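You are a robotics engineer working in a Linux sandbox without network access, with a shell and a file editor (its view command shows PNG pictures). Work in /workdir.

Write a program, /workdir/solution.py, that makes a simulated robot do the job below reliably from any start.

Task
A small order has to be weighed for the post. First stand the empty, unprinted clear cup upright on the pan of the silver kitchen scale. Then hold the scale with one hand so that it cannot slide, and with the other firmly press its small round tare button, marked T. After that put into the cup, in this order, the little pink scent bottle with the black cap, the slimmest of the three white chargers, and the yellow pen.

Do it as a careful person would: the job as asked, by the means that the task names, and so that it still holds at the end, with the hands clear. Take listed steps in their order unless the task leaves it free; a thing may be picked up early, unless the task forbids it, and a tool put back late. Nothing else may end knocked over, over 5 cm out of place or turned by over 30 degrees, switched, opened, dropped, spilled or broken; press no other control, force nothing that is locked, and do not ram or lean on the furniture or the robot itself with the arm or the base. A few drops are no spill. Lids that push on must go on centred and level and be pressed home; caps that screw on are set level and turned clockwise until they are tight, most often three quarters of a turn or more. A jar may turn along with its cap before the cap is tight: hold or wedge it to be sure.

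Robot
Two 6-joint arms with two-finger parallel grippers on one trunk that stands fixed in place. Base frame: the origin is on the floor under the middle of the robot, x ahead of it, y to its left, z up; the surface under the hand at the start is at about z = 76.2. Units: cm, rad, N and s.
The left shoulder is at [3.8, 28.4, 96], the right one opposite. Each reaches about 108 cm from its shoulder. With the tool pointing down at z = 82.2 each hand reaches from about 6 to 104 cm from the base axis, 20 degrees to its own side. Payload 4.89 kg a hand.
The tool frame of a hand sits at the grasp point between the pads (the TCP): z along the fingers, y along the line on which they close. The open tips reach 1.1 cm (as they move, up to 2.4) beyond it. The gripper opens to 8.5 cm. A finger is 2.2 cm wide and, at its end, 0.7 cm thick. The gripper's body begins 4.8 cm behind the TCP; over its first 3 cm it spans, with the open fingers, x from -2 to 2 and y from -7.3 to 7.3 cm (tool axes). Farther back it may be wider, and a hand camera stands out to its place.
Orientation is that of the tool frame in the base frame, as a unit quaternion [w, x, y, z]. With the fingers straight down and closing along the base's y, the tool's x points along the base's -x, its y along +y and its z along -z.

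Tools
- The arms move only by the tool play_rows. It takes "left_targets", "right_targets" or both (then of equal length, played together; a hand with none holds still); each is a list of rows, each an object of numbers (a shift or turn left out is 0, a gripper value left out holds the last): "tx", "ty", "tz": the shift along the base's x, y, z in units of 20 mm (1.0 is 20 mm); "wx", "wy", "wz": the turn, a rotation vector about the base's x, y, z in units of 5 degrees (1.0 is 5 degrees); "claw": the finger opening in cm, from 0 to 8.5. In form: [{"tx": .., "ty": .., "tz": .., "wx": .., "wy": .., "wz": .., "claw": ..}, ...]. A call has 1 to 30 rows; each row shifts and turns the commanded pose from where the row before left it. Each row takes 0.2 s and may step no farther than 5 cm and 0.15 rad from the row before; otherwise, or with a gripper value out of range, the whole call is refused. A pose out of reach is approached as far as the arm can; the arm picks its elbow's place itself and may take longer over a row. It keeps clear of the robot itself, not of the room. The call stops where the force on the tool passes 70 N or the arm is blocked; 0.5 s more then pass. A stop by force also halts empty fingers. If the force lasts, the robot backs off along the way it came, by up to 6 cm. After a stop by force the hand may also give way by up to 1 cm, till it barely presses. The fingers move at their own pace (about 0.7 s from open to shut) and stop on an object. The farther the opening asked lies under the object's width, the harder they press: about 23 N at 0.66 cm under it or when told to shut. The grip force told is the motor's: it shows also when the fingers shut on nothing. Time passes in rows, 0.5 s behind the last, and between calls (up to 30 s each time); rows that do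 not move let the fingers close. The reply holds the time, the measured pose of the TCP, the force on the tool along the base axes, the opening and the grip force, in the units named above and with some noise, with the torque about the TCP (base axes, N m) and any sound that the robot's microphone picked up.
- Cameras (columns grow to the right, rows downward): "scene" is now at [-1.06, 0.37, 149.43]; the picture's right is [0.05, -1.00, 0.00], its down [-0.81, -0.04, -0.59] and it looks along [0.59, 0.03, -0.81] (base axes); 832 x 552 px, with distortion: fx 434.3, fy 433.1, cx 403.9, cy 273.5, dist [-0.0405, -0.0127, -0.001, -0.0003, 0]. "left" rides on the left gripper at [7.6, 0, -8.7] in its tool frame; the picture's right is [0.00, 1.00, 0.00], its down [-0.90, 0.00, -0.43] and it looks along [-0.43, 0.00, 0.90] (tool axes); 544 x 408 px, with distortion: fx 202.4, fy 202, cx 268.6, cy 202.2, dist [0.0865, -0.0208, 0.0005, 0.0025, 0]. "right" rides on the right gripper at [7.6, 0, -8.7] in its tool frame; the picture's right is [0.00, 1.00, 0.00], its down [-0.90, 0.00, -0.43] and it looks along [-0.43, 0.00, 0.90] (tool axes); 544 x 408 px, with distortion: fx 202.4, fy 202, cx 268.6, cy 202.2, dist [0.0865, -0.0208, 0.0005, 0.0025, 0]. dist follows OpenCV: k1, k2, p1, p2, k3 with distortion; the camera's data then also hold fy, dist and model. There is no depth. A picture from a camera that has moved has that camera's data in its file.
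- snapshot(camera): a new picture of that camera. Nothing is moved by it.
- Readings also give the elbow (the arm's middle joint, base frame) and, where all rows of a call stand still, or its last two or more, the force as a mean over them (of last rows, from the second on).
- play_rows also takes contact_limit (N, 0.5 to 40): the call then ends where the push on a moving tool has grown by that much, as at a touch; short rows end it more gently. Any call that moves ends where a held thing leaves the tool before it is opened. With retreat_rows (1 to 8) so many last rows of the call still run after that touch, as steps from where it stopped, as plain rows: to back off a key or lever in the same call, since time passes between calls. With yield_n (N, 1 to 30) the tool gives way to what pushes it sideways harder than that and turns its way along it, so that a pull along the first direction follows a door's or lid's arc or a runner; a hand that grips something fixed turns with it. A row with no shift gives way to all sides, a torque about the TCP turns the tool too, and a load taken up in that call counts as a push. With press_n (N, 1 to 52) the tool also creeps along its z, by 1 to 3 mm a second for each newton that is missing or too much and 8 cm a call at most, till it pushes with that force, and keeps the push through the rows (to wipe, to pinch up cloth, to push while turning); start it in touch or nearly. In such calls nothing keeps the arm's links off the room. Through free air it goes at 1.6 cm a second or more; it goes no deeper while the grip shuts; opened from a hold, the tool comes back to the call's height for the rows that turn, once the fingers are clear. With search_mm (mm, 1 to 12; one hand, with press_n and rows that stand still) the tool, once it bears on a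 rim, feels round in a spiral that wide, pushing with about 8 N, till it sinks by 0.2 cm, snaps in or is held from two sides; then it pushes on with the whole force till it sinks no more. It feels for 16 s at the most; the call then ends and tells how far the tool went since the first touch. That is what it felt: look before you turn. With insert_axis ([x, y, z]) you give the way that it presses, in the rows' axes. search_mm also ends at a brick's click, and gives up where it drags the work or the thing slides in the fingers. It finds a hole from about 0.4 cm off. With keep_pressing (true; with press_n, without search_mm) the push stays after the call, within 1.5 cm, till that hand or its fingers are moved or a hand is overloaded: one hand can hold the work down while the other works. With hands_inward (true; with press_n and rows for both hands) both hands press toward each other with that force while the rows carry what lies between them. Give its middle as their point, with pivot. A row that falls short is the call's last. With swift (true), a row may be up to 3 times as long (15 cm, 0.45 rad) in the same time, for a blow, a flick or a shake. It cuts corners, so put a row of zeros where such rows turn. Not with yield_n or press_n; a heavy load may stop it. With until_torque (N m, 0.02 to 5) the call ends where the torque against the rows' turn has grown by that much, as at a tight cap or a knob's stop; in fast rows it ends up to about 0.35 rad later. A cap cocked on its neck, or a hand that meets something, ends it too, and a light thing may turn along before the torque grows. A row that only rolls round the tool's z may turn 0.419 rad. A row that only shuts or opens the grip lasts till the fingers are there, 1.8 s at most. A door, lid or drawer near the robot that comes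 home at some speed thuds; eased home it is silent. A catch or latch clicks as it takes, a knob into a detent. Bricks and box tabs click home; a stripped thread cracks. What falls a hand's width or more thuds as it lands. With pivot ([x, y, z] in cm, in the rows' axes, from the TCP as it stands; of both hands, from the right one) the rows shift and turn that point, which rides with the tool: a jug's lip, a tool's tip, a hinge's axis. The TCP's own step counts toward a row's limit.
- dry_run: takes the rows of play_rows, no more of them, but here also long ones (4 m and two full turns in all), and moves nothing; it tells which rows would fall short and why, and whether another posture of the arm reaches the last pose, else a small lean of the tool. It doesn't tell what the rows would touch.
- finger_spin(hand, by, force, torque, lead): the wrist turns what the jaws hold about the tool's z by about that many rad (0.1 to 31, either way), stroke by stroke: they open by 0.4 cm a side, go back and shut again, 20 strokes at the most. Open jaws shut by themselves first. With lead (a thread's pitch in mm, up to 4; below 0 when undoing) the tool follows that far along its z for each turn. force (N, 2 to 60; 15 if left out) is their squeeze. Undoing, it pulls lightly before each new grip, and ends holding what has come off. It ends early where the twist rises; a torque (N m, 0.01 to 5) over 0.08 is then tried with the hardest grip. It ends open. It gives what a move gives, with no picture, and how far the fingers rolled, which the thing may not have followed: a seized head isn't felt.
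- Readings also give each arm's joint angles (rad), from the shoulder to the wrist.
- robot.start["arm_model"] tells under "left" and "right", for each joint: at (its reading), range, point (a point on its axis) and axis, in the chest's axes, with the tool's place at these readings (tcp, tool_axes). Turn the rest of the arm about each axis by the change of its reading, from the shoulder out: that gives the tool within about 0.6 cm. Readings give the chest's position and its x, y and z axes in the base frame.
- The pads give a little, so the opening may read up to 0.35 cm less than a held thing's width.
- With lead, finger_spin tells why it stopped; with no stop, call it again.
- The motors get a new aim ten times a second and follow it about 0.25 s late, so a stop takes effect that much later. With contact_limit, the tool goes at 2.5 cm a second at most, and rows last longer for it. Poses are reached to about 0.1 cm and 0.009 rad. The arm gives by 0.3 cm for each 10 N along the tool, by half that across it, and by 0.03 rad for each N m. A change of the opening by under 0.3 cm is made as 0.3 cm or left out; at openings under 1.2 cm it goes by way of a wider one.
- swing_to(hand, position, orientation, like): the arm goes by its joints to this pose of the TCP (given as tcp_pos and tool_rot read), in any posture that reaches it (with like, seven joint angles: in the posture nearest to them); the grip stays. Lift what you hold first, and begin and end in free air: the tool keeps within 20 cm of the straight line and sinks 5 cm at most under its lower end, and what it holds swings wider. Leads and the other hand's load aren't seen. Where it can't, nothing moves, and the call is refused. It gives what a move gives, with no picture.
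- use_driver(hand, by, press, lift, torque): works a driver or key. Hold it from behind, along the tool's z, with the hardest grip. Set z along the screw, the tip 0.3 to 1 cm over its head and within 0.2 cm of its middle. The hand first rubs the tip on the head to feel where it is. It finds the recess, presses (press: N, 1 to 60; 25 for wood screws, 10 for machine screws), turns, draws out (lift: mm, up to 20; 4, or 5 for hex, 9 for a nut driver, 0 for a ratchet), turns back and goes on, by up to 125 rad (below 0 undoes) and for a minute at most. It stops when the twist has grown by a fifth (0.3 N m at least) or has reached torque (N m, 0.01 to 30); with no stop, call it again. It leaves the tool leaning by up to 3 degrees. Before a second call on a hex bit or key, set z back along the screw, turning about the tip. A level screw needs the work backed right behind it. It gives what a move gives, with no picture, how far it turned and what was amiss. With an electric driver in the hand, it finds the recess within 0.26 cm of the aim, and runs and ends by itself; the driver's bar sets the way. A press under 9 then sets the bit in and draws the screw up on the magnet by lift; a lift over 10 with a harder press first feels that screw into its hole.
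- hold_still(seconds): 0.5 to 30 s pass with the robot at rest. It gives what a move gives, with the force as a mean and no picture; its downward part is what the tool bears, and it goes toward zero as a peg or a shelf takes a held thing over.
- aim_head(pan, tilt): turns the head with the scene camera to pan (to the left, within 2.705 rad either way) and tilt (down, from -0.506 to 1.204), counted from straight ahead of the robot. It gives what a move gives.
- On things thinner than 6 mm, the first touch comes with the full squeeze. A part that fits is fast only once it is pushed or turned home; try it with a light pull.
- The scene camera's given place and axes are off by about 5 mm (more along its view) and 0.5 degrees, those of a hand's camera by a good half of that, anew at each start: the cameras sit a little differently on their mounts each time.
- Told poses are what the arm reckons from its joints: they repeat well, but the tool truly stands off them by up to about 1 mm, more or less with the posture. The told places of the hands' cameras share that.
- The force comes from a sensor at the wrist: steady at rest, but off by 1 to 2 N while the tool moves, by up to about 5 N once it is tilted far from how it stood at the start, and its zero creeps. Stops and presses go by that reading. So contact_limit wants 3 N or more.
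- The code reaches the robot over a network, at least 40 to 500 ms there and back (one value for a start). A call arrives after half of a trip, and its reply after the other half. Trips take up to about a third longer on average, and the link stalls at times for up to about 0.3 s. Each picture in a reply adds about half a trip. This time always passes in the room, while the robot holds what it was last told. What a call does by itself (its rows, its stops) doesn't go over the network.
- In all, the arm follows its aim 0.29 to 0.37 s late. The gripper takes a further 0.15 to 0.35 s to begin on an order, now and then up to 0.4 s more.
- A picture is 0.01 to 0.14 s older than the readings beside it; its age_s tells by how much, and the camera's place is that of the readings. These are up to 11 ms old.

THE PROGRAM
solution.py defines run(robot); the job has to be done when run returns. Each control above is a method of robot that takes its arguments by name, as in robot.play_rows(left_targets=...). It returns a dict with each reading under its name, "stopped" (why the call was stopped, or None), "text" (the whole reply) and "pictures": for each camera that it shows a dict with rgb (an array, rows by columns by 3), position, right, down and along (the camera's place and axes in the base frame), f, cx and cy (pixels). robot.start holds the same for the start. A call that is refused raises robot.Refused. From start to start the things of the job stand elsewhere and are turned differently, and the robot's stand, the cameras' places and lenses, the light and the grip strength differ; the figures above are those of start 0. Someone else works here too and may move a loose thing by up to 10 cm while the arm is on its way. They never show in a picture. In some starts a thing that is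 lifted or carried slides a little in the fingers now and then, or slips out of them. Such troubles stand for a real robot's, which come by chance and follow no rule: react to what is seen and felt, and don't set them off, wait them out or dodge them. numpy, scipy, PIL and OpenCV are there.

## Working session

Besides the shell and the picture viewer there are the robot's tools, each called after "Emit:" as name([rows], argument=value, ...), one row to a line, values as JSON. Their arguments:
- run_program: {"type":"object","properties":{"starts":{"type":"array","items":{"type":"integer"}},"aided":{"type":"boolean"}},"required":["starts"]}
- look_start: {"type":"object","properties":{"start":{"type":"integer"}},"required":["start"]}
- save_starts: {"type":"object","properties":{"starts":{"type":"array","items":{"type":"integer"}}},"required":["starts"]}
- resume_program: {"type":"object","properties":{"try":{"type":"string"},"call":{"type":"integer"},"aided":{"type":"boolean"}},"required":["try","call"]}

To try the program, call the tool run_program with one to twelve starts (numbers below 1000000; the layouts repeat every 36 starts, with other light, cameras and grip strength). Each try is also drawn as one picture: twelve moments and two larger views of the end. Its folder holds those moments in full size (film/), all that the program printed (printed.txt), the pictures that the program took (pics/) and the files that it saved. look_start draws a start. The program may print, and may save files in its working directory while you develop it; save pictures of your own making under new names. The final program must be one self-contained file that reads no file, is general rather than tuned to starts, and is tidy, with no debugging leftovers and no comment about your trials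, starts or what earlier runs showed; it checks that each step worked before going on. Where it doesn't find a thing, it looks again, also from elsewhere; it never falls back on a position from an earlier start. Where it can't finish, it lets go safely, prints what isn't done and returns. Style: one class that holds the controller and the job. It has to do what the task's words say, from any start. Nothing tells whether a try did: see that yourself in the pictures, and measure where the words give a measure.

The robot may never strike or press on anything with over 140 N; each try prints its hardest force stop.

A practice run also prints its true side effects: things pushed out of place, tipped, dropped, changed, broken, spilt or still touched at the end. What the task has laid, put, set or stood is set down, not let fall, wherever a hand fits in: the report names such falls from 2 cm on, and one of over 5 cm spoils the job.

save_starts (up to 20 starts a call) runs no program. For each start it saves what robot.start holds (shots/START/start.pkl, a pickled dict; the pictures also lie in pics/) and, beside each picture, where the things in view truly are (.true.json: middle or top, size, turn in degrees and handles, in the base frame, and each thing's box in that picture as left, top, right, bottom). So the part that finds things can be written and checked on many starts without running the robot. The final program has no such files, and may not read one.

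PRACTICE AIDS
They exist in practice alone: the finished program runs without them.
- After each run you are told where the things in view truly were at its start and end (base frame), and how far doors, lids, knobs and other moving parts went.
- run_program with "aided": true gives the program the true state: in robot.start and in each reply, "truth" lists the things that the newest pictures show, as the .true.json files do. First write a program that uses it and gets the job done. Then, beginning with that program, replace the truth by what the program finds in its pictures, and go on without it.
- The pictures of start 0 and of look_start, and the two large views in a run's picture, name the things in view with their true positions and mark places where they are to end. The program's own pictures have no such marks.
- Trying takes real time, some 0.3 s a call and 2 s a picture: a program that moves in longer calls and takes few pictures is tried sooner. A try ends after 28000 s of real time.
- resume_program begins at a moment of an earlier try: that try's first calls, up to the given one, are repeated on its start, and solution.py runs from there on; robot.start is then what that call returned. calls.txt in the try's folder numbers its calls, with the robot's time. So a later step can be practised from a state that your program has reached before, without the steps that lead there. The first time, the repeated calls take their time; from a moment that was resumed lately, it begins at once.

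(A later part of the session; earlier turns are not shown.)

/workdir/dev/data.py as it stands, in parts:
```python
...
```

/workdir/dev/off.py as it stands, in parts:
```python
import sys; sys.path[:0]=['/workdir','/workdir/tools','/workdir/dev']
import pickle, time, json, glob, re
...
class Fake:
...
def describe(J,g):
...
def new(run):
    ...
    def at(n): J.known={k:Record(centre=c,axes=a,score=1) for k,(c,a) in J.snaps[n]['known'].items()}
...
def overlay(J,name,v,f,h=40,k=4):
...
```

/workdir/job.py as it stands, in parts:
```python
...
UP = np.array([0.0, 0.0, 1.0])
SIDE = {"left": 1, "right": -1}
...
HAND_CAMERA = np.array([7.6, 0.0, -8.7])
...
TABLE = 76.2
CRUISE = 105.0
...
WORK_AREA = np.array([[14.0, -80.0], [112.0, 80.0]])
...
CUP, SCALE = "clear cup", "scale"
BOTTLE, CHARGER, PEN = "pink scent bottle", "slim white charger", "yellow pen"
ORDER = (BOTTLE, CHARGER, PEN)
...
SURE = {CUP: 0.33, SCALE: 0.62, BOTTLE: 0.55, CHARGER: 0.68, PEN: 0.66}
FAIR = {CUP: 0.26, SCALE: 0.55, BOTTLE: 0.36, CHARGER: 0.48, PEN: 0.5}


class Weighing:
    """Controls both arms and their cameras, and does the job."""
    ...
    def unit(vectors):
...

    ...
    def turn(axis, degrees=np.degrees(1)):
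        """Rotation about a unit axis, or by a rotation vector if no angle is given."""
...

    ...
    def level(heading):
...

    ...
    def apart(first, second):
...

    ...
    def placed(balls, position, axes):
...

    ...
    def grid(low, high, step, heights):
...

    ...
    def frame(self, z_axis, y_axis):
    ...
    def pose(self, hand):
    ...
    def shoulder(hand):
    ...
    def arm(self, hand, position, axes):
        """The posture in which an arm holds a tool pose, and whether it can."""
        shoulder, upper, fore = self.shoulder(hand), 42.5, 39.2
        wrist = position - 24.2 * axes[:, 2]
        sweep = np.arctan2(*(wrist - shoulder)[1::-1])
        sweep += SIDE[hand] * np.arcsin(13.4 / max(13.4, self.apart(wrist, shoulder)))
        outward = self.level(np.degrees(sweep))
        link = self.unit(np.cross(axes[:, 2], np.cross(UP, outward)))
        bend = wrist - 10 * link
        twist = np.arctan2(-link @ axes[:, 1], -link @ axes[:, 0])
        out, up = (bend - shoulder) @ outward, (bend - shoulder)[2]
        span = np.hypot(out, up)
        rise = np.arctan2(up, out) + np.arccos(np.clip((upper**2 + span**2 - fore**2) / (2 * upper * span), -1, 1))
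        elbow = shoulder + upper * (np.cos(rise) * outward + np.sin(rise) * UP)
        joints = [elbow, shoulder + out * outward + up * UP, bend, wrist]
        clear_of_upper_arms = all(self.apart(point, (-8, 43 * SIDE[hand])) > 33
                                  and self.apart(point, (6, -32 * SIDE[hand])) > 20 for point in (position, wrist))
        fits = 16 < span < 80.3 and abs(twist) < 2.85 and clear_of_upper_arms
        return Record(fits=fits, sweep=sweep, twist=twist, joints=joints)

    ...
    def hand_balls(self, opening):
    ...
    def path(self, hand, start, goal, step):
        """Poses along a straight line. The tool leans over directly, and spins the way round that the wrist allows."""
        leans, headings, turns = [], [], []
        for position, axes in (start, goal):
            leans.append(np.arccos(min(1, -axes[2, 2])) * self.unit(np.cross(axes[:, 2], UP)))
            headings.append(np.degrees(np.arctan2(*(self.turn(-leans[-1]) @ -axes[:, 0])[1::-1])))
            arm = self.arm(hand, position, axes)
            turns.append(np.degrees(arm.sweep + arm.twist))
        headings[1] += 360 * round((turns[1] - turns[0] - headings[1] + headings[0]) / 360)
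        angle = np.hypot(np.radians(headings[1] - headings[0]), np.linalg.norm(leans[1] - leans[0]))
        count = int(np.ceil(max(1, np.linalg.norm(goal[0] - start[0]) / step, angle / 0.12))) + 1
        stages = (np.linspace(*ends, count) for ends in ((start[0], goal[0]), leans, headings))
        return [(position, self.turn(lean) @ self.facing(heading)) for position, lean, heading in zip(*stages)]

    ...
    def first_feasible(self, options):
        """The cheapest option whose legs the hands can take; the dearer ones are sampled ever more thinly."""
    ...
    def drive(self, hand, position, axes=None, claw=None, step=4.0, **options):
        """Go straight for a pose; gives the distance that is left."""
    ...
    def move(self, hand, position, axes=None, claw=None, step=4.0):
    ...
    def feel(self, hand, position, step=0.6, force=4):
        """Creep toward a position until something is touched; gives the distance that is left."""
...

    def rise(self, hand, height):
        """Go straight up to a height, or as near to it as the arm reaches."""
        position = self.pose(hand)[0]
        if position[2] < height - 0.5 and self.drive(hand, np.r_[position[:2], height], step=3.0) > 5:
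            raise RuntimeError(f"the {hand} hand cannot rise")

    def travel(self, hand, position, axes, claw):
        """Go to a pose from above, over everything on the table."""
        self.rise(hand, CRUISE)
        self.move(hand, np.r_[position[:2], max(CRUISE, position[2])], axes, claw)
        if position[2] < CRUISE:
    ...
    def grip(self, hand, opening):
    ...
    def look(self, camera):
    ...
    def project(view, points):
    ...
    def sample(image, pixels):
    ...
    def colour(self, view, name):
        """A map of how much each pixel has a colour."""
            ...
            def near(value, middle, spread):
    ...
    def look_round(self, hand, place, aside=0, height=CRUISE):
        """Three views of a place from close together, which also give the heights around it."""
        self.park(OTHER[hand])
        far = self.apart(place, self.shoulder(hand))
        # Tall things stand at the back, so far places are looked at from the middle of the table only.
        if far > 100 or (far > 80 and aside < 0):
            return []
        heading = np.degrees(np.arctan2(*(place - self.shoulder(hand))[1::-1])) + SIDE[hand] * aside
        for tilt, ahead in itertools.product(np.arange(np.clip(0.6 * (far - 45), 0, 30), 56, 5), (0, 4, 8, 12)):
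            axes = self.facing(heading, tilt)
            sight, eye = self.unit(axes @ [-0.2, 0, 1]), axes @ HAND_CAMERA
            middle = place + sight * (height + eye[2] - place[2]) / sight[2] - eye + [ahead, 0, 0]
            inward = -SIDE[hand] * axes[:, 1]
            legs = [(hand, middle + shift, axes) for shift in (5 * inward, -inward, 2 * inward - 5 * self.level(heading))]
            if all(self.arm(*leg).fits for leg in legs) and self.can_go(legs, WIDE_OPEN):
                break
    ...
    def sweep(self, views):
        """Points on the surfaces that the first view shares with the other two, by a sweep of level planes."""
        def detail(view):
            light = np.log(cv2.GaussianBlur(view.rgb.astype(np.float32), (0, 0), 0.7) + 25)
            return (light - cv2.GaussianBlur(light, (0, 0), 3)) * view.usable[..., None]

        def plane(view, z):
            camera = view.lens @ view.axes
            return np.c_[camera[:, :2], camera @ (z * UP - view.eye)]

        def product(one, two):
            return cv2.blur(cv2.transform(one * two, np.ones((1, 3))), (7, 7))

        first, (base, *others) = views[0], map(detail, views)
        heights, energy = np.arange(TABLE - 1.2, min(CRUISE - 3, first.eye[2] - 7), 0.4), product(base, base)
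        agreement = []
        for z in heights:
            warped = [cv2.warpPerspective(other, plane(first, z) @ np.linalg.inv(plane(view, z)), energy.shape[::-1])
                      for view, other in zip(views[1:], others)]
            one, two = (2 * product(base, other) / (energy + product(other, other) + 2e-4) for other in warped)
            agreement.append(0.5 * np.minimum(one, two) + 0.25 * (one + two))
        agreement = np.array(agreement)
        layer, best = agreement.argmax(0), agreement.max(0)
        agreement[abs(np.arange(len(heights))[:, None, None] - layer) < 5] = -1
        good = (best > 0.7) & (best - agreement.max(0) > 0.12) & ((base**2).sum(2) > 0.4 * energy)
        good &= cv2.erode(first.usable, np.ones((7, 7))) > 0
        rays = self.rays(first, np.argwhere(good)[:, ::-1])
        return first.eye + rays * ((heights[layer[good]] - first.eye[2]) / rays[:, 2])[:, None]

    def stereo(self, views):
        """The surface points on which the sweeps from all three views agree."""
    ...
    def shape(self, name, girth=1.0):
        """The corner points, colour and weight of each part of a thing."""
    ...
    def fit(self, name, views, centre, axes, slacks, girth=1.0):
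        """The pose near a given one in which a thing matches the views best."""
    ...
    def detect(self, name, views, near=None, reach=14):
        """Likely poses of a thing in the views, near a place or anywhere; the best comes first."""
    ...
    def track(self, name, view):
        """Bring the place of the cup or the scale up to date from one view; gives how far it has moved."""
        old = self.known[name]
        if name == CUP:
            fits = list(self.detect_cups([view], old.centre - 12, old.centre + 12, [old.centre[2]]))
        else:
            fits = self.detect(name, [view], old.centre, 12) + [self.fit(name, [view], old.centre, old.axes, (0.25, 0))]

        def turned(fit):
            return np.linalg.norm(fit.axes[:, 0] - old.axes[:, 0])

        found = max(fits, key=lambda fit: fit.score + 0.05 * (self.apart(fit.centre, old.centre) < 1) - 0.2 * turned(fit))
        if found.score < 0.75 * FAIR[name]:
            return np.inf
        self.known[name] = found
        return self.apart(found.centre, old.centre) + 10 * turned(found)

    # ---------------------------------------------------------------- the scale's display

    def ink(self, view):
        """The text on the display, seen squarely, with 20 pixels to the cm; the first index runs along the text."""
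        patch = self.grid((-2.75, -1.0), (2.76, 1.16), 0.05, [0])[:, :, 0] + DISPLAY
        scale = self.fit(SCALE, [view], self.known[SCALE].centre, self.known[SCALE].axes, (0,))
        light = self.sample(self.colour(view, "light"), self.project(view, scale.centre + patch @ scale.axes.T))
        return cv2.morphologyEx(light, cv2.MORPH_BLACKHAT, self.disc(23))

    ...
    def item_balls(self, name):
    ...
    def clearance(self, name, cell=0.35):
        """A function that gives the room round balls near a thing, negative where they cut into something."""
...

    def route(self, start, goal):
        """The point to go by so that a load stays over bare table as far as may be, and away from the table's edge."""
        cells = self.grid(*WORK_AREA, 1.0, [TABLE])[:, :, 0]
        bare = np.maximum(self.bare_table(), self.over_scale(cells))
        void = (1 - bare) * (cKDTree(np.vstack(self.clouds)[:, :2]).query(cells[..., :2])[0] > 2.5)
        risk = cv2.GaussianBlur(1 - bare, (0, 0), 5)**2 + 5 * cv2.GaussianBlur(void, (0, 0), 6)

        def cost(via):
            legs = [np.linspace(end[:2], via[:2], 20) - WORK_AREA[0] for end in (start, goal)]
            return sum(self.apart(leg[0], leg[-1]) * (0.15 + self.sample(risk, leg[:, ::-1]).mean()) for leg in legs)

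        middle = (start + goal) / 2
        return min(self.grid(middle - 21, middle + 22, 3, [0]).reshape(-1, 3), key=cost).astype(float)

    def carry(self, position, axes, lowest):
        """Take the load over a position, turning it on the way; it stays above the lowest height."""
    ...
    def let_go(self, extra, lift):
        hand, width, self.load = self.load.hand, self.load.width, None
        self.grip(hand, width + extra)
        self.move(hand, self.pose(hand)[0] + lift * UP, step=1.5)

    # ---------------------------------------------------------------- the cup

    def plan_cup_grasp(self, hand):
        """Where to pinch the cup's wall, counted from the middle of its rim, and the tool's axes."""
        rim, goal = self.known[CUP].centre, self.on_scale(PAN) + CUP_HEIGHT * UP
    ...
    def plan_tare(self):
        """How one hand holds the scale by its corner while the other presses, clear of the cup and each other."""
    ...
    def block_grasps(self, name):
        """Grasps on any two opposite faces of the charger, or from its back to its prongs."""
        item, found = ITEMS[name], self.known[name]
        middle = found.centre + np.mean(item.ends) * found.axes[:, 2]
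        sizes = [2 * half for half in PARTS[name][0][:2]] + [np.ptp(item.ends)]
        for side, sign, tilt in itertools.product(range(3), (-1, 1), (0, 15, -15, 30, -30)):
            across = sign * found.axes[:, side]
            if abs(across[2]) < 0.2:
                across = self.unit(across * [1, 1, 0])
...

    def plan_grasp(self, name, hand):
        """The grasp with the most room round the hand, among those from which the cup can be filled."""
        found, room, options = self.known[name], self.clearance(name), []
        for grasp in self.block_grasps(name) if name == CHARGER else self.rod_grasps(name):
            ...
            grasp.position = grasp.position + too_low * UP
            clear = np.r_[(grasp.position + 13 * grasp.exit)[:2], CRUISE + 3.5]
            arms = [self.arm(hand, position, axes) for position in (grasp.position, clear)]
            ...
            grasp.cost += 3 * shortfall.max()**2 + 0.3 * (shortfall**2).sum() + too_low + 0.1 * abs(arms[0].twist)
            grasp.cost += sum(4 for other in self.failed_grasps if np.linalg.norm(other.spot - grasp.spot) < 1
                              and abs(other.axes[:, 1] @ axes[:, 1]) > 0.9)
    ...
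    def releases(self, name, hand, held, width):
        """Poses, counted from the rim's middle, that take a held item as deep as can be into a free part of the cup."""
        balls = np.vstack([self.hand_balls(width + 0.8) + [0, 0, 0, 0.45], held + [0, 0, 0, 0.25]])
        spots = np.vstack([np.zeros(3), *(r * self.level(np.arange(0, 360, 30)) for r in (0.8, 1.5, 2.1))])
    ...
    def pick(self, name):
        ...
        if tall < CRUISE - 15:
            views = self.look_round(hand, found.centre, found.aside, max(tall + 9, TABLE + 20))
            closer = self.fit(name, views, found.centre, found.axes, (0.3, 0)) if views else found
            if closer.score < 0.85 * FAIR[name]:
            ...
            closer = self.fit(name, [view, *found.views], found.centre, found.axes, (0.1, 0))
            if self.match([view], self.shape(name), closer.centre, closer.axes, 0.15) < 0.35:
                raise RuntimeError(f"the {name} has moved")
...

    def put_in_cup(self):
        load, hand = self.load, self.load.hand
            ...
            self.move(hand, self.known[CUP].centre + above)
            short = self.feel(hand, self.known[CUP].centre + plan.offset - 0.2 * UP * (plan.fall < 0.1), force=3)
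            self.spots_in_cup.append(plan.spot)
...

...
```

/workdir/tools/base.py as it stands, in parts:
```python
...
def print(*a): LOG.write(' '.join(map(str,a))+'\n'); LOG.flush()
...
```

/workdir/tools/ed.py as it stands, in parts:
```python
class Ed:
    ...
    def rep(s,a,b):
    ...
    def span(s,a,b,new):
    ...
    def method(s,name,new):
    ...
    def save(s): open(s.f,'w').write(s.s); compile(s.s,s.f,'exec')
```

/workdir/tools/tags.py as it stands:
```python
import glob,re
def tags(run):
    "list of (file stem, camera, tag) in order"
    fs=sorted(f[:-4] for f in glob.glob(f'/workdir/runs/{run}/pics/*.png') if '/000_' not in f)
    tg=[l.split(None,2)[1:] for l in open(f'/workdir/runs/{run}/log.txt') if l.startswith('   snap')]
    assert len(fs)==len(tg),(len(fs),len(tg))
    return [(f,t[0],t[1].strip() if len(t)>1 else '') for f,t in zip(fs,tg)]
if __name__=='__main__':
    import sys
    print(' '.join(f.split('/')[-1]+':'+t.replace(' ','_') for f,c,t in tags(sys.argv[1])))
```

View /tmp/c.png

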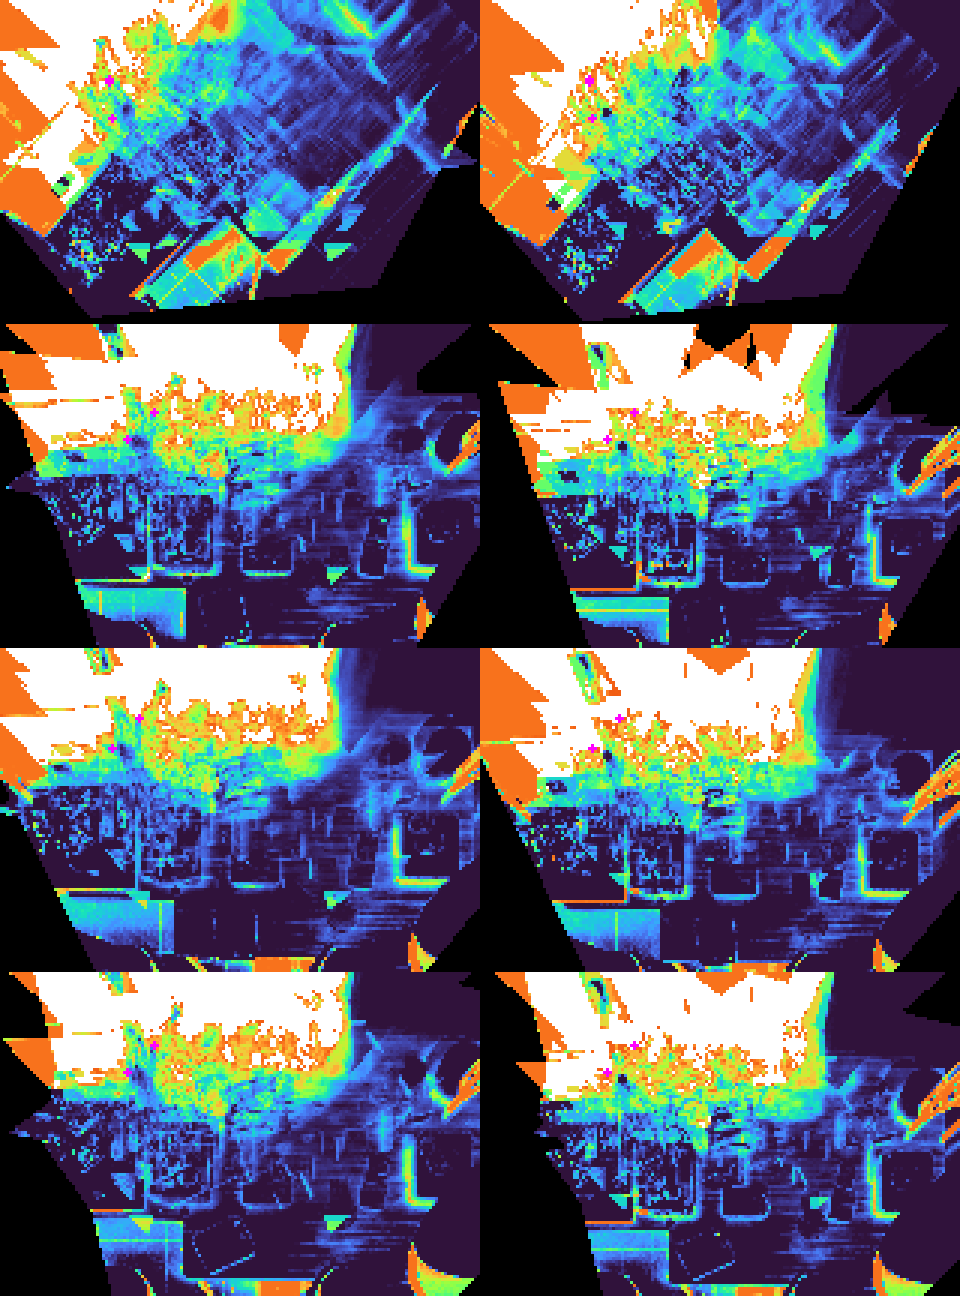

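```bash
cd /workdir && export OMP_NUM_THREADS=1 OPENBLAS_NUM_THREADS=1 && cat > dev/t23.py <<'E'
from off import *
run='020_start1097'; J=new(run)
for n,s in enumerate(J.snaps[:80]):
    if 'pick' in s['tag']: print(n,s['tag'],s['camera'])
I=[n for n in J.idx('pick','left') if 46<n<68]
f=Record(centre=np.array([71.1,20.4,79.6])+.8*J.level(45),axes=J.frame(-J.level(45),J.level(135)),score=0)
ims=[overlay(J,CHARGER,J.v(n),f,h=45,k=3) for n in I[:14]]
while len(ims)<14: ims.append(ims[0]*0)
cv2.imwrite('/tmp/c.png',np.vstack([np.hstack(ims[:7]),np.hstack(ims[7:])]))
E
cd dev && python t23.py
```

```text
42 logged/add/pick/overview scene
43 logged/add/pick/seek/sight/look_round left
44 logged/add/pick/seek/sight/look_round left
45 logged/add/pick/seek/sight/look_round left
46 logged/add/pick left
51 logged/add/pick/overview scene
52 logged/add/pick/seek/sight/look_round left
53 logged/add/pick/seek/sight/look_round left
54 logged/add/pick/seek/sight/look_round left
55 logged/add/pick/look_round left
56 logged/add/pick/look_round left
57 logged/add/pick/look_round left
58 logged/add/pick left
59 logged/add/pick/overview scene
60 logged/add/pick/seek/sight/look_round left
61 logged/add/pick/seek/sight/look_round left
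62 logged/add/pick/seek/sight/look_round left
63 logged/add/pick/look_round left
64 logged/add/pick/look_round left
65 logged/add/pick/look_round left
66 logged/add/pick left
71 logged/add/pick/overview scene
72 logged/add/pick/seek/sight/look_round left
73 logged/add/pick/seek/sight/look_round left
74 logged/add/pick/seek/sight/look_round left
75 logged/add/pick/overview scene
76 logged/add/pick/seek/sight/look_round left
77 logged/add/pick/seek/sight/look_round left
78 logged/add/pick/seek/sight/look_round left
79 logged/add/pick left
```

View /tmp/c.png

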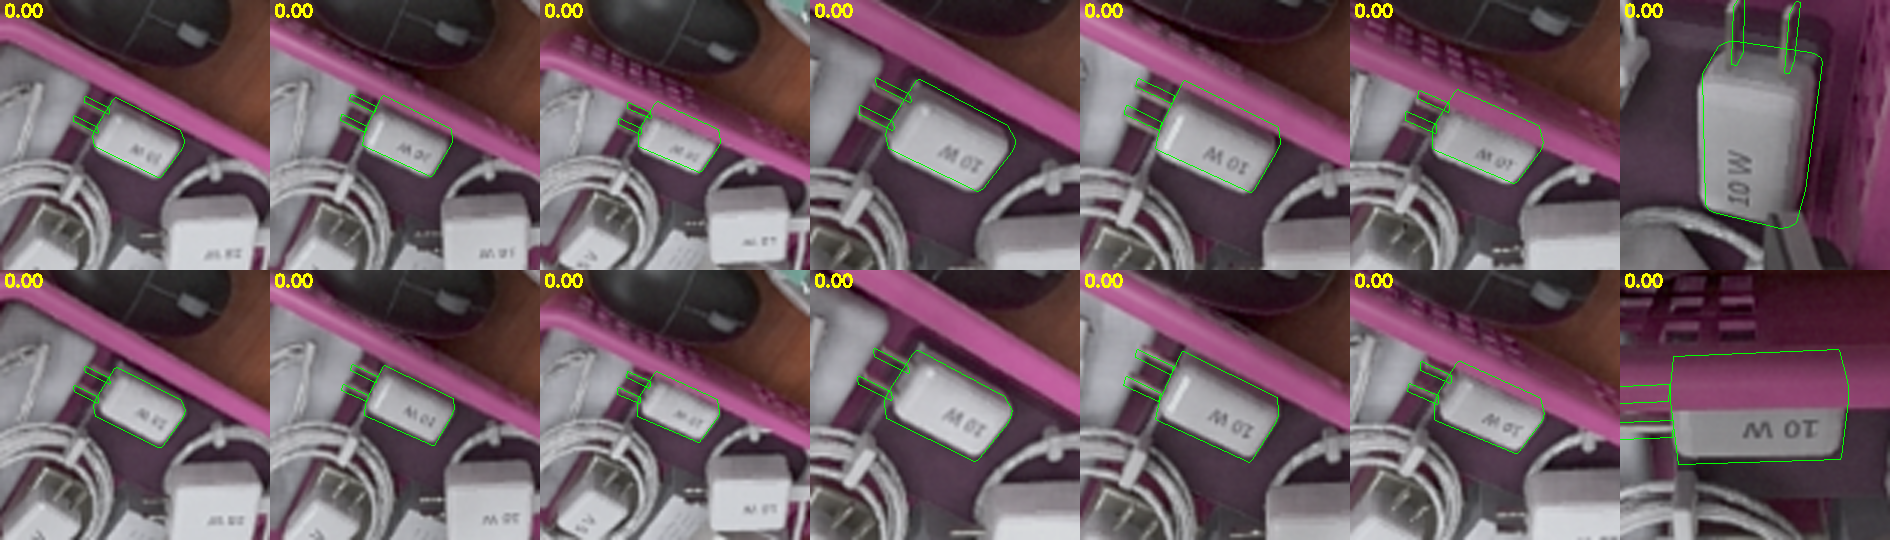

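```bash
cd /workdir && cat tools/ed.py && ls runs/020_start1070/film && grep PRESS -B1 runs/020_start1070/log.txt | cut -c1-140 && cp job.py dev/job_ctx5.py
```

```text
class Ed:
    def __init__(s,f='/workdir/job.py'): s.f=f; s.s=open(f).read()
    def rep(s,a,b):
        assert s.s.count(a)==1,(s.s.count(a),a); s.s=s.s.replace(a,b)
    def span(s,a,b,new):
        assert s.s.count(a)==1,(s.s.count(a),a); i=s.s.index(a); j=s.s.index(b,i+len(a)); s.s=s.s[:i]+new+s.s[j:]
    def method(s,name,new):
        "replace a whole method"
        import re
        m=re.search(r'(    @staticmethod\n)?    def %s\(.*?\n\n(?=    (def |@|# ---)|\n?def run)'%name,s.s,re.S); assert m,name
        s.s=s.s[:m.start()]+(new.strip('\n')+'\n\n' if new else '')+s.s[m.end():]
    def save(s): open(s.f,'w').write(s.s); compile(s.s,s.f,'exec')
00_0s.png
01_27s.png
02_42s.png
03_63s.png
04_87s.png
05_111s.png
06_139s.png
07_174s.png
08_220s.png
09_260s.png
10_319s.png
11_390s.png
go l [42.95 20.27 79.56] [-0.51 -0.18 -0.84] e1.05 F [-1.1 0.3 2.4] w 0.0 t 131.5 touch
PRESS left 14 [42.92 20.29 80.6] [-3.6 0.6 11.8] [0.1 -0.2 -0.1] None
--
go r [31.43 16.44 79.9] [0.41 -0.0 -0.91] e0.84 F [0.7 0.0 2.0] w 0.0 t 146.0 touch
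PRESS right 22 [31.44 16.53 80.63] [-4.0 1.4 14.5] [-0.5 -6.0 22.9] None
```

```bash
cd /workdir && cat > /tmp/e.py <<'E'
import sys; sys.path.insert(0,'/workdir/tools')
from ed import Ed
e=Ed()
# memory
e.span("        agreement = []\n        for z in heights:","        good &= cv2.erode(first.usable", '''        agreement = np.empty((len(heights), *energy.shape), np.float16)
        for index, z in enumerate(heights):
            warped = [cv2.warpPerspective(other, plane(first, z) @ np.linalg.inv(plane(view, z)), energy.shape[::-1])
                      for view, other in zip(views[1:], others)]
            one, two = (2 * product(base, other) / (energy + product(other, other) + 2e-4) for other in warped)
            agreement[index] = 0.5 * np.minimum(one, two) + 0.25 * (one + two)
        layer, best = agreement.argmax(0), agreement.max(0)
        for index, scores in enumerate(agreement):
            scores[abs(layer - index) < 5] = -1
        good = (best > 0.7) & (best - agreement.max(0) > 0.12) & ((base**2).sum(2) > 0.4 * energy)
''')
# bearing
e.rep('''    @staticmethod
    def facing(''','''    @staticmethod
    def bearing(vector):
        return np.degrees(np.arctan2(vector[1], vector[0]))

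    @staticmethod
    def facing(''')
e.rep("headings.append(np.degrees(np.arctan2(*(self.turn(-leans[-1]) @ -axes[:, 0])[1::-1])))","headings.append(self.bearing(self.turn(-leans[-1]) @ -axes[:, 0]))")
e.rep("heading = np.degrees(np.arctan2(*(place - self.shoulder(hand))[1::-1])) + SIDE[hand] * aside","heading = self.bearing(place - self.shoulder(hand)) + SIDE[hand] * aside")
e.rep("        sweep = np.arctan2(*(wrist - shoulder)[1::-1])\n","        sweep = np.radians(self.bearing(wrist - shoulder))\n")
# track
e.span("        found = max(fits, key=lambda fit: fit.score + 0.05","    # ---------------------------------------------------------------- the scale's display",'''        def stayed(fit):
            return self.apart(fit.centre, old.centre) < 1

        found = max(fits, key=lambda fit: fit.score + 0.08 * stayed(fit) - 0.2 * turned(fit))
        if found.score < (0.75 * FAIR[name] if stayed(found) else MOVED[name]):
            return np.inf
        self.known[name] = found
        return self.apart(found.centre, old.centre) + 10 * turned(found)

''')
e.rep('''FAIR = {CUP: 0.26, SCALE: 0.55, BOTTLE: 0.36, CHARGER: 0.48, PEN: 0.5}
''','''FAIR = {CUP: 0.26, SCALE: 0.55, BOTTLE: 0.36, CHARGER: 0.48, PEN: 0.5}
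# Scores from which a single view is believed when it shows a thing in a new place.
MOVED = {CUP: 0.38, SCALE: 0.52}
''')
# dark things
e.rep('''    def route(self, start, goal):''','''    def blackness(self):
        """For each square cm of the work area, how likely a tall black thing, which stereo misses, stands near."""
        cells = self.grid(*WORK_AREA, 1.0, [TABLE + 17])[:, :, 0]
        dark = seen = 0
        for view in self.album + [self.scene]:
            pixels = self.project(view, cells)
            shown = self.sample(view.usable, pixels)
            dark, seen = dark + shown * self.sample(self.colour(view, "dark"), pixels), seen + shown
        return cv2.GaussianBlur(np.float32(dark > 0.8 * seen + 0.1), (0, 0), 5)

    def route(self, start, goal):''')
e.rep("found, room, options = self.known[name], self.clearance(name), []","found, room, blackness, options = self.known[name], self.clearance(name), self.blackness(), []")
e.rep('''            grasp.cost += sum(4 for other''','''            wrist = np.array(arms[0].joints[1:])[:, 1::-1] - WORK_AREA[0, ::-1]
            grasp.cost += 8 * self.sample(blackness, wrist).max()**3
            grasp.cost += sum(4 for other''')
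e.rep("            if abs(across[2]) < 0.2:","            if abs(across[2]) < 0.3:")
# closer look along the item
e.rep('''            views = self.look_round(hand, found.centre, found.aside, max(tall + 9, TABLE + 20))
''','''            # Seen along its length, an item is not hidden by a wall beside it.
            skew = (self.bearing(found.axes[:, 2]) - self.bearing(found.centre - self.shoulder(hand)) + 90) % 180 - 90
            views = self.look_round(hand, found.centre, SIDE[hand] * np.clip(skew, -40, 40), max(tall + 9, TABLE + 20))
''')
e.rep("closer.centre, closer.axes, 0.15) < 0.35:","closer.centre, closer.axes, 0.15) < 0.28:")
# wedge
e.rep("balls = np.vstack([self.hand_balls(width + 0.8) + [0, 0, 0, 0.45], held + [0, 0, 0, 0.25]])",
      "balls = np.vstack([self.hand_balls(width + 0.8) * [1, 1, 1, 1.6] + [0, 0, 0, 0.3], held + [0, 0, 0, 0.25]])")
e.rep('''        self.grip(hand, width + extra)
        self.move(hand, self.pose(hand)[0] + lift * UP, step=1.5)
''','''        self.grip(hand, width + extra)
        opening = self.grip(hand, width + extra)
        # Fingers that stay short of the opening are jammed in the cup's mouth, and would take the cup along.
        if opening < width + extra - 0.08:
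            self.grip(hand, opening - 0.35)
        self.move(hand, self.pose(hand)[0] + lift * UP, step=1.5)
''')
e.span("    def put_in_cup(self):","            short = self.feel(hand, self.known[CUP].centre + plan.offset",'''    def bring_over_cup(self, above, axes):
        """Carry the load to a place counted from the rim's middle, by way of a look at the cup past the fingers."""
        hand, back = self.load.hand, self.unit(axes[:, 0] * [1, 1, 0])
        for shift in range(0, 16, 3):
            across, _, ahead = -(above - shift * back) @ axes - HAND_CAMERA
            if across > -0.4 * ahead:
                break
        for _ in range(4):
            station = self.known[CUP].centre + above - shift * back
            self.carry(station, axes, TABLE + 10)
            self.drive(hand, np.r_[station[:2], self.pose(hand)[0][2] if shift else station[2]], step=2.0)
            moved = self.track(CUP, self.look(hand))
            if moved < 1.5:
                self.move(hand, self.known[CUP].centre + above, axes, step=2.0)
                return
            if moved == np.inf and self.track(CUP, self.look("scene")) == np.inf:
                break
        raise RuntimeError("the cup is not where it was")

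    def put_in_cup(self):
        load, hand = self.load, self.load.hand
        for attempt in range(5):
            plan = self.first_feasible(self.releases(load.name, hand, load.balls, load.width))
            above = plan.offset + (plan.entry + 3) * UP
            self.bring_over_cup(above, plan.axes)
''')
e.save()
E
python /tmp/e.py && grep -n "def bring_over_cup" -A32 job.py
```

```text
1199:    def bring_over_cup(self, above, axes):
1200-        """Carry the load to a place counted from the rim's middle, by way of a look at the cup past the fingers."""
1201-        hand, back = self.load.hand, self.unit(axes[:, 0] * [1, 1, 0])
1202-        for shift in range(0, 16, 3):
1203-            across, _, ahead = -(above - shift * back) @ axes - HAND_CAMERA
1204-            if across > -0.4 * ahead:
1205-                break
1206-        for _ in range(4):
1207-            station = self.known[CUP].centre + above - shift * back
1208-            self.carry(station, axes, TABLE + 10)
1209-            self.drive(hand, np.r_[station[:2], self.pose(hand)[0][2] if shift else station[2]], step=2.0)
1210-            moved = self.track(CUP, self.look(hand))
1211-            if moved < 1.5:
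1212-                self.move(hand, self.known[CUP].centre + above, axes, step=2.0)
1213-                return
1214-            if moved == np.inf and self.track(CUP, self.look("scene")) == np.inf:
1215-                break
1216-        raise RuntimeError("the cup is not where it was")
1217-
1218-    def put_in_cup(self):
1219-        load, hand = self.load, self.load.hand
1220-        for attempt in range(5):
1221-            plan = self.first_feasible(self.releases(load.name, hand, load.balls, load.width))
1222-            above = plan.offset + (plan.entry + 3) * UP
1223-            self.bring_over_cup(above, plan.axes)
1224-            short = self.feel(hand, self.known[CUP].centre + plan.offset - 0.2 * UP * (plan.fall < 0.1), force=3)
1225-            self.spots_in_cup.append(plan.spot)
1226-            if short < 0.6 or plan.fall + short < 4.5 or (attempt >= 3 and short < plan.entry - 1):
1227-                self.let_go(0.8, max(6, plan.entry - 4))
1228-                return
1229-            self.move(hand, self.known[CUP].centre + above, step=1.5)
1230-        raise RuntimeError(f"the {load.name} does not go into the cup")
1231-
```

```bash
cd /workdir && export OMP_NUM_THREADS=1 OPENBLAS_NUM_THREADS=1 && cat > /tmp/e.py <<'E'
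import sys; sys.path.insert(0,'/workdir/tools')
from ed import Ed
e=Ed()
e.rep('''            station = self.known[CUP].centre + above - shift * back
            self.carry(station, axes, TABLE + 10)
            self.drive(hand, np.r_[station[:2], self.pose(hand)[0][2] if shift else station[2]], step=2.0)
''','''            self.carry(self.known[CUP].centre + above, axes, TABLE + 10)
            self.drive(hand, self.known[CUP].centre + above - shift * back, step=2.0)
''')
e.rep('''        self.grip(hand, width + extra)
        opening = self.grip''','''        opening = self.grip''')
e.save()
E
python /tmp/e.py; cat > dev/t24.py <<'E'
from off import *
import resource
def triplets(J,*words):
    I=J.idx(*words); return [I[i:i+3] for i in range(0,len(I)-2,3)]
for run in sys.argv[1:]:
    J=new(run); J.can_go=lambda *a:True
    J.album=[J.v(n) for n in range(12)]; J.scene=J.v(12)
    print(run)
    for n in [n for n,s in enumerate(J.snaps) if s['tag'].endswith('/pick')]:
        J.at(n); name=[k for k in ORDER if k in J.known and J.apart(J.known[k].centre,J.v(n).eye)<20]
        if not name: continue
        name=name[-1]
        J.clouds=[J.stereo([J.v(k) for k in range(n-3,n)])]
        hand=J.snaps[n]['camera']; B=J.blackness()
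        for b in (B*0,B):
            J.blackness=lambda:b
            g=J.plan_grasp(name,hand); f=J.known[name]
            own=J.placed(J.item_balls(name),f.centre,f.axes); held=np.c_[(own[:,:3]-g.position)@g.axes,own[:,3]]
            r=min(J.releases(name,hand,held,g.width),key=lambda o:o.cost)
            print('  ',name[:6],describe(J,g),'| rel',r.offset,r.axes[:,2],'fall %.1f'%r.fall)
        del J.blackness
print(resource.getrusage(resource.RUSAGE_SELF).ru_maxrss//1024,'MB')
E
cd dev && (python t24.py 020_start1097 020_start1069 020_start1070 > /tmp/a.txt 2>&1 & python t24.py 020_start1077 019_start1058 019_start1062 019_start1064 > /tmp/b.txt 2>&1; wait; cat /tmp/a.txt /tmp/b.txt)
```

```text
020_start1097
   pink s pos [81.55 43.36 84.71] z [ 0.43 -0.38 -0.82] y [0.67 0.74 0.01] w 2.5+1.9 cost 0.44 | rel [ 1.03 -0.6  -0.83] [ 0.43 -0.25 -0.87] fall 3.7
   pink s pos [81.44 43.2  84.71] z [ 0.5  -0.28 -0.82] y [0.5  0.87 0.01] w 2.5+1.9 cost 2.54 | rel [ 1.03 -0.6  -0.83] [ 0.43 -0.25 -0.87] fall 3.7
   slim w pos [71.31 20.47 80.89] z [ 0.16 -0.21 -0.97] y [ 0.8  0.6 -0. ] w 6.0+1.1 cost 3.92 | rel [ 0.82 -0.48  1.61] [ 0.37 -0.21 -0.91] fall 11.7
   slim w pos [71.31 20.47 80.89] z [ 0.16 -0.21 -0.97] y [ 0.8  0.6 -0. ] w 6.0+1.1 cost 3.92 | rel [ 0.82 -0.48  1.61] [ 0.37 -0.21 -0.91] fall 11.7
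   slim w pos [70.83 20.72 81.  ] z [ 0.17 -0.19 -0.97] y [0.74 0.67 0.  ] w 6.0+1.1 cost 2.56 | rel [ 0.82 -0.48  1.61] [ 0.37 -0.21 -0.91] fall 12.1
   slim w pos [70.83 20.72 81.  ] z [ 0.17 -0.19 -0.97] y [0.74 0.67 0.  ] w 6.0+1.1 cost 2.56 | rel [ 0.82 -0.48  1.61] [ 0.37 -0.21 -0.91] fall 12.1
   yellow pos [94.31 43.93 91.18] z [ 0.37 -0.07 -0.92] y [0.19 0.98 0.  ] w 1.1+1.9 cost 0.44 | rel [ 1.72 -0.13  1.56] [ 0.43 -0.25 -0.87] fall 0.0
   yellow pos [94.31 43.93 91.18] z [ 0.37 -0.07 -0.92] y [0.19 0.98 0.  ] w 1.1+1.9 cost 3.48 | rel [ 1.72 -0.13  1.56] [ 0.43 -0.25 -0.87] fall 0.0
020_start1069
   pink s pos [83.39 37.85 84.39] z [ 0.08 -0.54 -0.84] y [0.99 0.11 0.03] w 2.5+1.9 cost 0.52 | rel [ 1.03 -0.6  -0.83] [ 0.43 -0.25 -0.87] fall 3.7
   pink s pos [83.39 37.85 84.39] z [ 0.08 -0.54 -0.84] y [0.99 0.11 0.03] w 2.5+1.9 cost 0.80 | rel [ 1.03 -0.6  -0.83] [ 0.43 -0.25 -0.87] fall 3.7
   slim w pos [59.64 28.98 81.  ] z [ 0.  0. -1.] y [-1.  0.  0.] w 6.0+1.1 cost 3.90 | rel [-1.3   0.75  1.99] [-0. -0. -1.] fall 12.3
   slim w pos [59.64 28.98 81.  ] z [ 0.  0. -1.] y [-1.  0.  0.] w 6.0+1.1 cost 3.90 | rel [-1.3   0.75  1.99] [-0. -0. -1.] fall 12.3
   yellow pos [92.11 28.2  91.12] z [ 0.44  0.39 -0.81] y [-0.38  0.9   0.22] w 1.1+1.9 cost 0.38 | rel [ 1.72 -0.13  1.56] [ 0.43 -0.25 -0.87] fall 0.0
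   yellow pos [92.11 28.2  91.12] z [ 0.44  0.39 -0.81] y [-0.38  0.9   0.22] w 1.1+1.9 cost 0.38 | rel [ 1.72 -0.13  1.56] [ 0.43 -0.25 -0.87] fall 0.0
020_start1070
   pink s pos [88.11 38.15 84.91] z [ 0.08 -0.55 -0.83] y [1.   0.09 0.03] w 2.5+1.9 cost 0.52 | rel [ 1.03 -0.6  -0.83] [ 0.43 -0.25 -0.87] fall 3.7
   pink s pos [87.92 38.12 84.91] z [ 0.2  -0.53 -0.83] y [0.95 0.3  0.04] w 2.5+1.9 cost 0.81 | rel [ 1.03 -0.6  -0.83] [ 0.43 -0.25 -0.87] fall 3.7
   slim w pos [64.78 29.1  81.03] z [ 0.  0. -1.] y [-1.    0.01  0.  ] w 6.0+1.1 cost 2.11 | rel [-1.3   0.75  1.99] [-0. -0. -1.] fall 12.3
   slim w pos [64.78 29.1  81.03] z [ 0.  0. -1.] y [-1.    0.01  0.  ] w 6.0+1.1 cost 2.11 | rel [-1.3   0.75  1.99] [-0. -0. -1.] fall 12.3
   yellow pos [97.05 28.09 90.75] z [ 0.59  0.48 -0.64] y [-0.45  0.86  0.24] w 1.1+1.9 cost 1.99 | rel [1.7  0.75 1.25] [ 0.56 -0.32 -0.77] fall 0.0
   yellow pos [97.05 28.09 90.75] z [ 0.59  0.48 -0.64] y [-0.45  0.86  0.24] w 1.1+1.9 cost 1.99 | rel [1.7  0.75 1.25] [ 0.56 -0.32 -0.77] fall 0.0
568 MB
020_start1077
   pink s pos [88.54 43.03 84.45] z [ 0.06 -0.53 -0.84] y [1.   0.04 0.05] w 2.5+1.9 cost 0.53 | rel [ 1.03 -0.6  -0.83] [ 0.43 -0.25 -0.87] fall 3.7
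   pink s pos [88.35 43.   84.44] z [ 0.18 -0.52 -0.84] y [0.97 0.24 0.06] w 2.5+1.9 cost 1.57 | rel [ 1.03 -0.6  -0.83] [ 0.43 -0.25 -0.87] fall 3.7
   slim w pos [64.73 34.08 81.05] z [ 0.  0. -1.] y [-1.    0.01  0.  ] w 6.0+1.1 cost 2.80 | rel [-1.3   0.75  1.99] [-0. -0. -1.] fall 12.3
   slim w pos [64.73 34.08 81.05] z [ 0.  0. -1.] y [-1.    0.01  0.  ] w 6.0+1.1 cost 2.80 | rel [-1.3   0.75  1.99] [-0. -0. -1.] fall 12.3
   yellow pos [97.46 34.49 90.92] z [ 0.47 -0.35 -0.81] y [0.65 0.76 0.05] w 1.1+1.9 cost 1.45 | rel [1.7  0.75 1.25] [ 0.56 -0.32 -0.77] fall 0.0
   yellow pos [97.46 34.49 90.92] z [ 0.47 -0.35 -0.81] y [0.65 0.76 0.05] w 1.1+1.9 cost 1.47 | rel [1.7  0.75 1.25] [ 0.56 -0.32 -0.77] fall 0.0
019_start1058
   pink s pos [88.28 37.95 84.6 ] z [ 0.05 -0.56 -0.82] y [1.   0.04 0.03] w 2.5+1.9 cost 0.53 | rel [ 1.03 -0.6  -0.83] [ 0.43 -0.25 -0.87] fall 3.7
   pink s pos [88.09 37.93 84.59] z [ 0.17 -0.55 -0.82] y [0.97 0.25 0.03] w 2.5+1.9 cost 0.83 | rel [ 1.03 -0.6  -0.83] [ 0.43 -0.25 -0.87] fall 3.7
   slim w pos [64.74 28.93 80.83] z [ 0.  0. -1.] y [-1.    0.01  0.  ] w 6.0+1.1 cost 4.24 | rel [ 1.3  -0.75  1.99] [-0. -0. -1.] fall 12.3
   slim w pos [64.74 28.93 80.83] z [ 0.  0. -1.] y [-1.    0.01  0.  ] w 6.0+1.1 cost 4.24 | rel [ 1.3  -0.75  1.99] [-0. -0. -1.] fall 12.3
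   yellow pos [96.88 28.25 90.8 ] z [ 0.66  0.32 -0.68] y [-0.24  0.95  0.22] w 1.1+1.9 cost 3.87 | rel [1.7  0.75 1.25] [ 0.56 -0.32 -0.77] fall 0.0
   yellow pos [96.88 28.25 90.8 ] z [ 0.66  0.32 -0.68] y [-0.24  0.95  0.22] w 1.1+1.9 cost 3.87 | rel [1.7  0.75 1.25] [ 0.56 -0.32 -0.77] fall 0.0
019_start1062
   pink s pos [88.23 38.14 84.79] z [ 0.12 -0.55 -0.83] y [0.99 0.16 0.03] w 2.5+1.9 cost 0.51 | rel [ 1.03 -0.6  -0.83] [ 0.43 -0.25 -0.87] fall 3.7
   pink s pos [88.23 38.14 84.79] z [ 0.12 -0.55 -0.83] y [0.99 0.16 0.03] w 2.5+1.9 cost 0.94 | rel [ 1.03 -0.6  -0.83] [ 0.43 -0.25 -0.87] fall 3.7
   slim w pos [64.71 29.15 81.09] z [ 0.  0. -1.] y [-1.    0.01  0.  ] w 6.0+1.1 cost 2.41 | rel [-1.3   0.75  1.99] [-0. -0. -1.] fall 12.3
   slim w pos [64.71 29.15 81.09] z [ 0.  0. -1.] y [-1.    0.01  0.  ] w 6.0+1.1 cost 2.41 | rel [-1.3   0.75  1.99] [-0. -0. -1.] fall 12.3
   slim w pos [64.79 29.17 81.07] z [ 0.  0. -1.] y [-1.    0.06  0.  ] w 6.0+1.1 cost 3.78 | rel [-1.3   0.75  1.99] [-0. -0. -1.] fall 12.3
   slim w pos [64.79 29.17 81.07] z [ 0.  0. -1.] y [-1.    0.06  0.  ] w 6.0+1.1 cost 3.78 | rel [-1.3   0.75  1.99] [-0. -0. -1.] fall 12.3
   yellow pos [97.28 29.1  91.27] z [ 0.43 -0.07 -0.9 ] y [-0.42 -0.9  -0.13] w 1.1+1.9 cost 4.39 | rel [1.28 0.13 1.56] [-0.43  0.25 -0.87] fall 0.0
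   yellow pos [97.28 29.1  91.27] z [ 0.43 -0.07 -0.9 ] y [-0.42 -0.9  -0.13] w 1.1+1.9 cost 4.39 | rel [1.28 0.13 1.56] [-0.43  0.25 -0.87] fall 0.0
019_start1064
   pink s pos [83.22 38.03 84.73] z [ 0.1  -0.59 -0.8 ] y [0.99 0.11 0.05] w 2.5+1.9 cost 0.66 | rel [ 0.6  -1.03 -0.83] [ 0.25 -0.43 -0.87] fall 3.7
   pink s pos [83.22 38.03 84.73] z [ 0.1  -0.59 -0.8 ] y [0.99 0.11 0.05] w 2.5+1.9 cost 0.89 | rel [ 0.6  -1.03 -0.83] [ 0.25 -0.43 -0.87] fall 3.7
   slim w pos [59.74 28.89 81.19] z [ 0.  0. -1.] y [-1.    0.01  0.  ] w 6.0+1.1 cost 4.54 | rel [ 0.75 -1.3   1.99] [-0. -0. -1.] fall 12.3
   slim w pos [59.74 28.89 81.19] z [ 0.  0. -1.] y [-1.    0.01  0.  ] w 6.0+1.1 cost 4.54 | rel [ 0.75 -1.3   1.99] [-0. -0. -1.] fall 12.3
   yellow pos [92.15 28.52 91.26] z [ 0.49  0.15 -0.86] y [0.03 0.98 0.18] w 1.1+1.9 cost 0.35 | rel [ 1.68 -0.18  1.56] [ 0.35 -0.35 -0.87] fall 0.0
   yellow pos [92.15 28.52 91.26] z [ 0.49  0.15 -0.86] y [0.03 0.98 0.18] w 1.1+1.9 cost 0.35 | rel [ 1.68 -0.18  1.56] [ 0.35 -0.35 -0.87] fall 0.0
561 MB
```

```bash
cd /workdir && export OMP_NUM_THREADS=1 OPENBLAS_NUM_THREADS=1 && cat > /tmp/e.py <<'E'
import sys; sys.path.insert(0,'/workdir/tools')
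from ed import Ed
e=Ed()
e.method('rise','''
    def rise(self, hand, height):
        """Go up to a height, or as near to it as the arm reaches; at full stretch it draws in a little."""
        position, axes = self.pose(hand)
        inward = self.unit((self.shoulder(hand) - position) * [1, 1, 0])
        tops = [np.r_[position[:2], height] + pull * inward for pull in range(4)]
        top = next((top for top in tops if self.arm(hand, top, axes).fits), tops[0])
        if position[2] < height - 0.5 and self.drive(hand, top, step=3.0) > 6:
            raise RuntimeError(f"the {hand} hand cannot rise")
''')
e.rep("clear = np.r_[(grasp.position + 13 * grasp.exit)[:2], CRUISE + 3.5]","clear = np.r_[(grasp.position + 13 * grasp.exit)[:2], CRUISE]")
e.save()
E
python /tmp/e.py; cat > dev/t25.py <<'E'
from off import *
import tracemalloc, resource; tracemalloc.start()
def mem(t):
    c,p=tracemalloc.get_traced_memory(); print(t,c>>20,p>>20,resource.getrusage(resource.RUSAGE_SELF).ru_maxrss//1024, time.process_time()); tracemalloc.reset_peak()
J=new('020_start1070'); J.can_go=lambda *a:True; mem('new')
J.album=[J.v(n) for n in range(12)]; J.scene=J.v(12); mem('views')
J.detect(CUP,[J.scene]); mem('cup'); J.detect(SCALE,[J.scene]); mem('scale')
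n=J.idx('pick','look_round')[3]; V=[J.v(k) for k in range(n,n+3)]
J.clouds=[J.stereo(V)]; mem('stereo')
F=J.detect(CHARGER,J.album); mem('album')
J.at(n); J.known[CHARGER]=J.detect(CHARGER,V,F[0].centre)[0]; mem('det')
J.plan_grasp(CHARGER,'left'); mem('grasp')
J.plan_tare(); mem('tare')
E
cd dev && (python t25.py > /tmp/a.txt 2>&1 & python t24.py 020_start1097 020_start1070 020_start1077 019_start1058 019_start1062 020_start1073 020_start1076 2>&1 | grep -v "pink\|slim" > /tmp/b.txt; wait; cat /tmp/a.txt /tmp/b.txt)
```

```text
new 3 3 96 0.441085465
views 24 34 132 0.81921573
cup 36 62 163 3.451759071
scale 36 69 178 4.088435138
stereo 43 117 225 8.175779662
album 114 158 291 40.091910889
det 132 141 291 62.654853117
grasp 132 216 369 64.020802374
tare 132 133 369 69.833432981
020_start1097
   yellow pos [94.47 44.3  91.16] z [ 0.28 -0.29 -0.91] y [ 0.56  0.82 -0.09] w 1.1+1.9 cost 0.42 | rel [ 1.72 -0.13  1.56] [ 0.43 -0.25 -0.87] fall 0.0
   yellow pos [94.31 43.93 91.18] z [ 0.37 -0.07 -0.92] y [0.19 0.98 0.  ] w 1.1+1.9 cost 3.48 | rel [ 1.72 -0.13  1.56] [ 0.43 -0.25 -0.87] fall 0.0
020_start1070
   yellow pos [97.05 28.09 90.75] z [ 0.59  0.48 -0.64] y [-0.45  0.86  0.24] w 1.1+1.9 cost 1.99 | rel [1.7  0.75 1.25] [ 0.56 -0.32 -0.77] fall 0.0
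   yellow pos [97.05 28.09 90.75] z [ 0.59  0.48 -0.64] y [-0.45  0.86  0.24] w 1.1+1.9 cost 1.99 | rel [1.7  0.75 1.25] [ 0.56 -0.32 -0.77] fall 0.0
020_start1077
   yellow pos [97.56 33.29 90.97] z [ 0.41  0.36 -0.84] y [-0.32  0.92  0.24] w 1.1+1.9 cost 0.56 | rel [ 1.72 -0.13  1.56] [ 0.43 -0.25 -0.87] fall 0.0
   yellow pos [97.56 33.29 90.97] z [ 0.41  0.36 -0.84] y [-0.32  0.92  0.24] w 1.1+1.9 cost 0.56 | rel [ 1.72 -0.13  1.56] [ 0.43 -0.25 -0.87] fall 0.0
019_start1058
   yellow pos [97.23 28.27 91.06] z [ 0.45  0.31 -0.84] y [-0.24  0.95  0.22] w 1.1+1.9 cost 2.24 | rel [ 1.72 -0.13  1.56] [ 0.43 -0.25 -0.87] fall 0.0
   yellow pos [97.23 28.27 91.06] z [ 0.45  0.31 -0.84] y [-0.24  0.95  0.22] w 1.1+1.9 cost 2.24 | rel [ 1.72 -0.13  1.56] [ 0.43 -0.25 -0.87] fall 0.0
019_start1062
   yellow pos [97.26 28.33 91.12] z [ 0.44  0.39 -0.81] y [-0.39  0.9   0.22] w 1.1+1.9 cost 0.43 | rel [ 1.72 -0.13  1.56] [ 0.43 -0.25 -0.87] fall 0.0
   yellow pos [97.26 28.33 91.12] z [ 0.44  0.39 -0.81] y [-0.39  0.9   0.22] w 1.1+1.9 cost 0.44 | rel [ 1.72 -0.13  1.56] [ 0.43 -0.25 -0.87] fall 0.0
020_start1073
   yellow pos [97.29 33.18 90.91] z [ 0.41  0.42 -0.81] y [-0.43  0.87  0.23] w 1.1+1.9 cost 0.40 | rel [ 1.72 -0.13  1.56] [ 0.43 -0.25 -0.87] fall 0.0
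   yellow pos [97.29 33.18 90.91] z [ 0.41  0.42 -0.81] y [-0.43  0.87  0.23] w 1.1+1.9 cost 0.41 | rel [ 1.72 -0.13  1.56] [ 0.43 -0.25 -0.87] fall 0.0
020_start1076
   yellow pos [97.37 28.23 90.94] z [ 0.42  0.4  -0.81] y [-0.42  0.88  0.22] w 1.1+1.9 cost 0.38 | rel [ 1.68 -0.18  1.56] [ 0.35 -0.35 -0.87] fall 0.0
   yellow pos [97.37 28.23 90.94] z [ 0.42  0.4  -0.81] y [-0.42  0.88  0.22] w 1.1+1.9 cost 0.39 | rel [ 1.68 -0.18  1.56] [ 0.35 -0.35 -0.87] fall 0.0
681 MB
```

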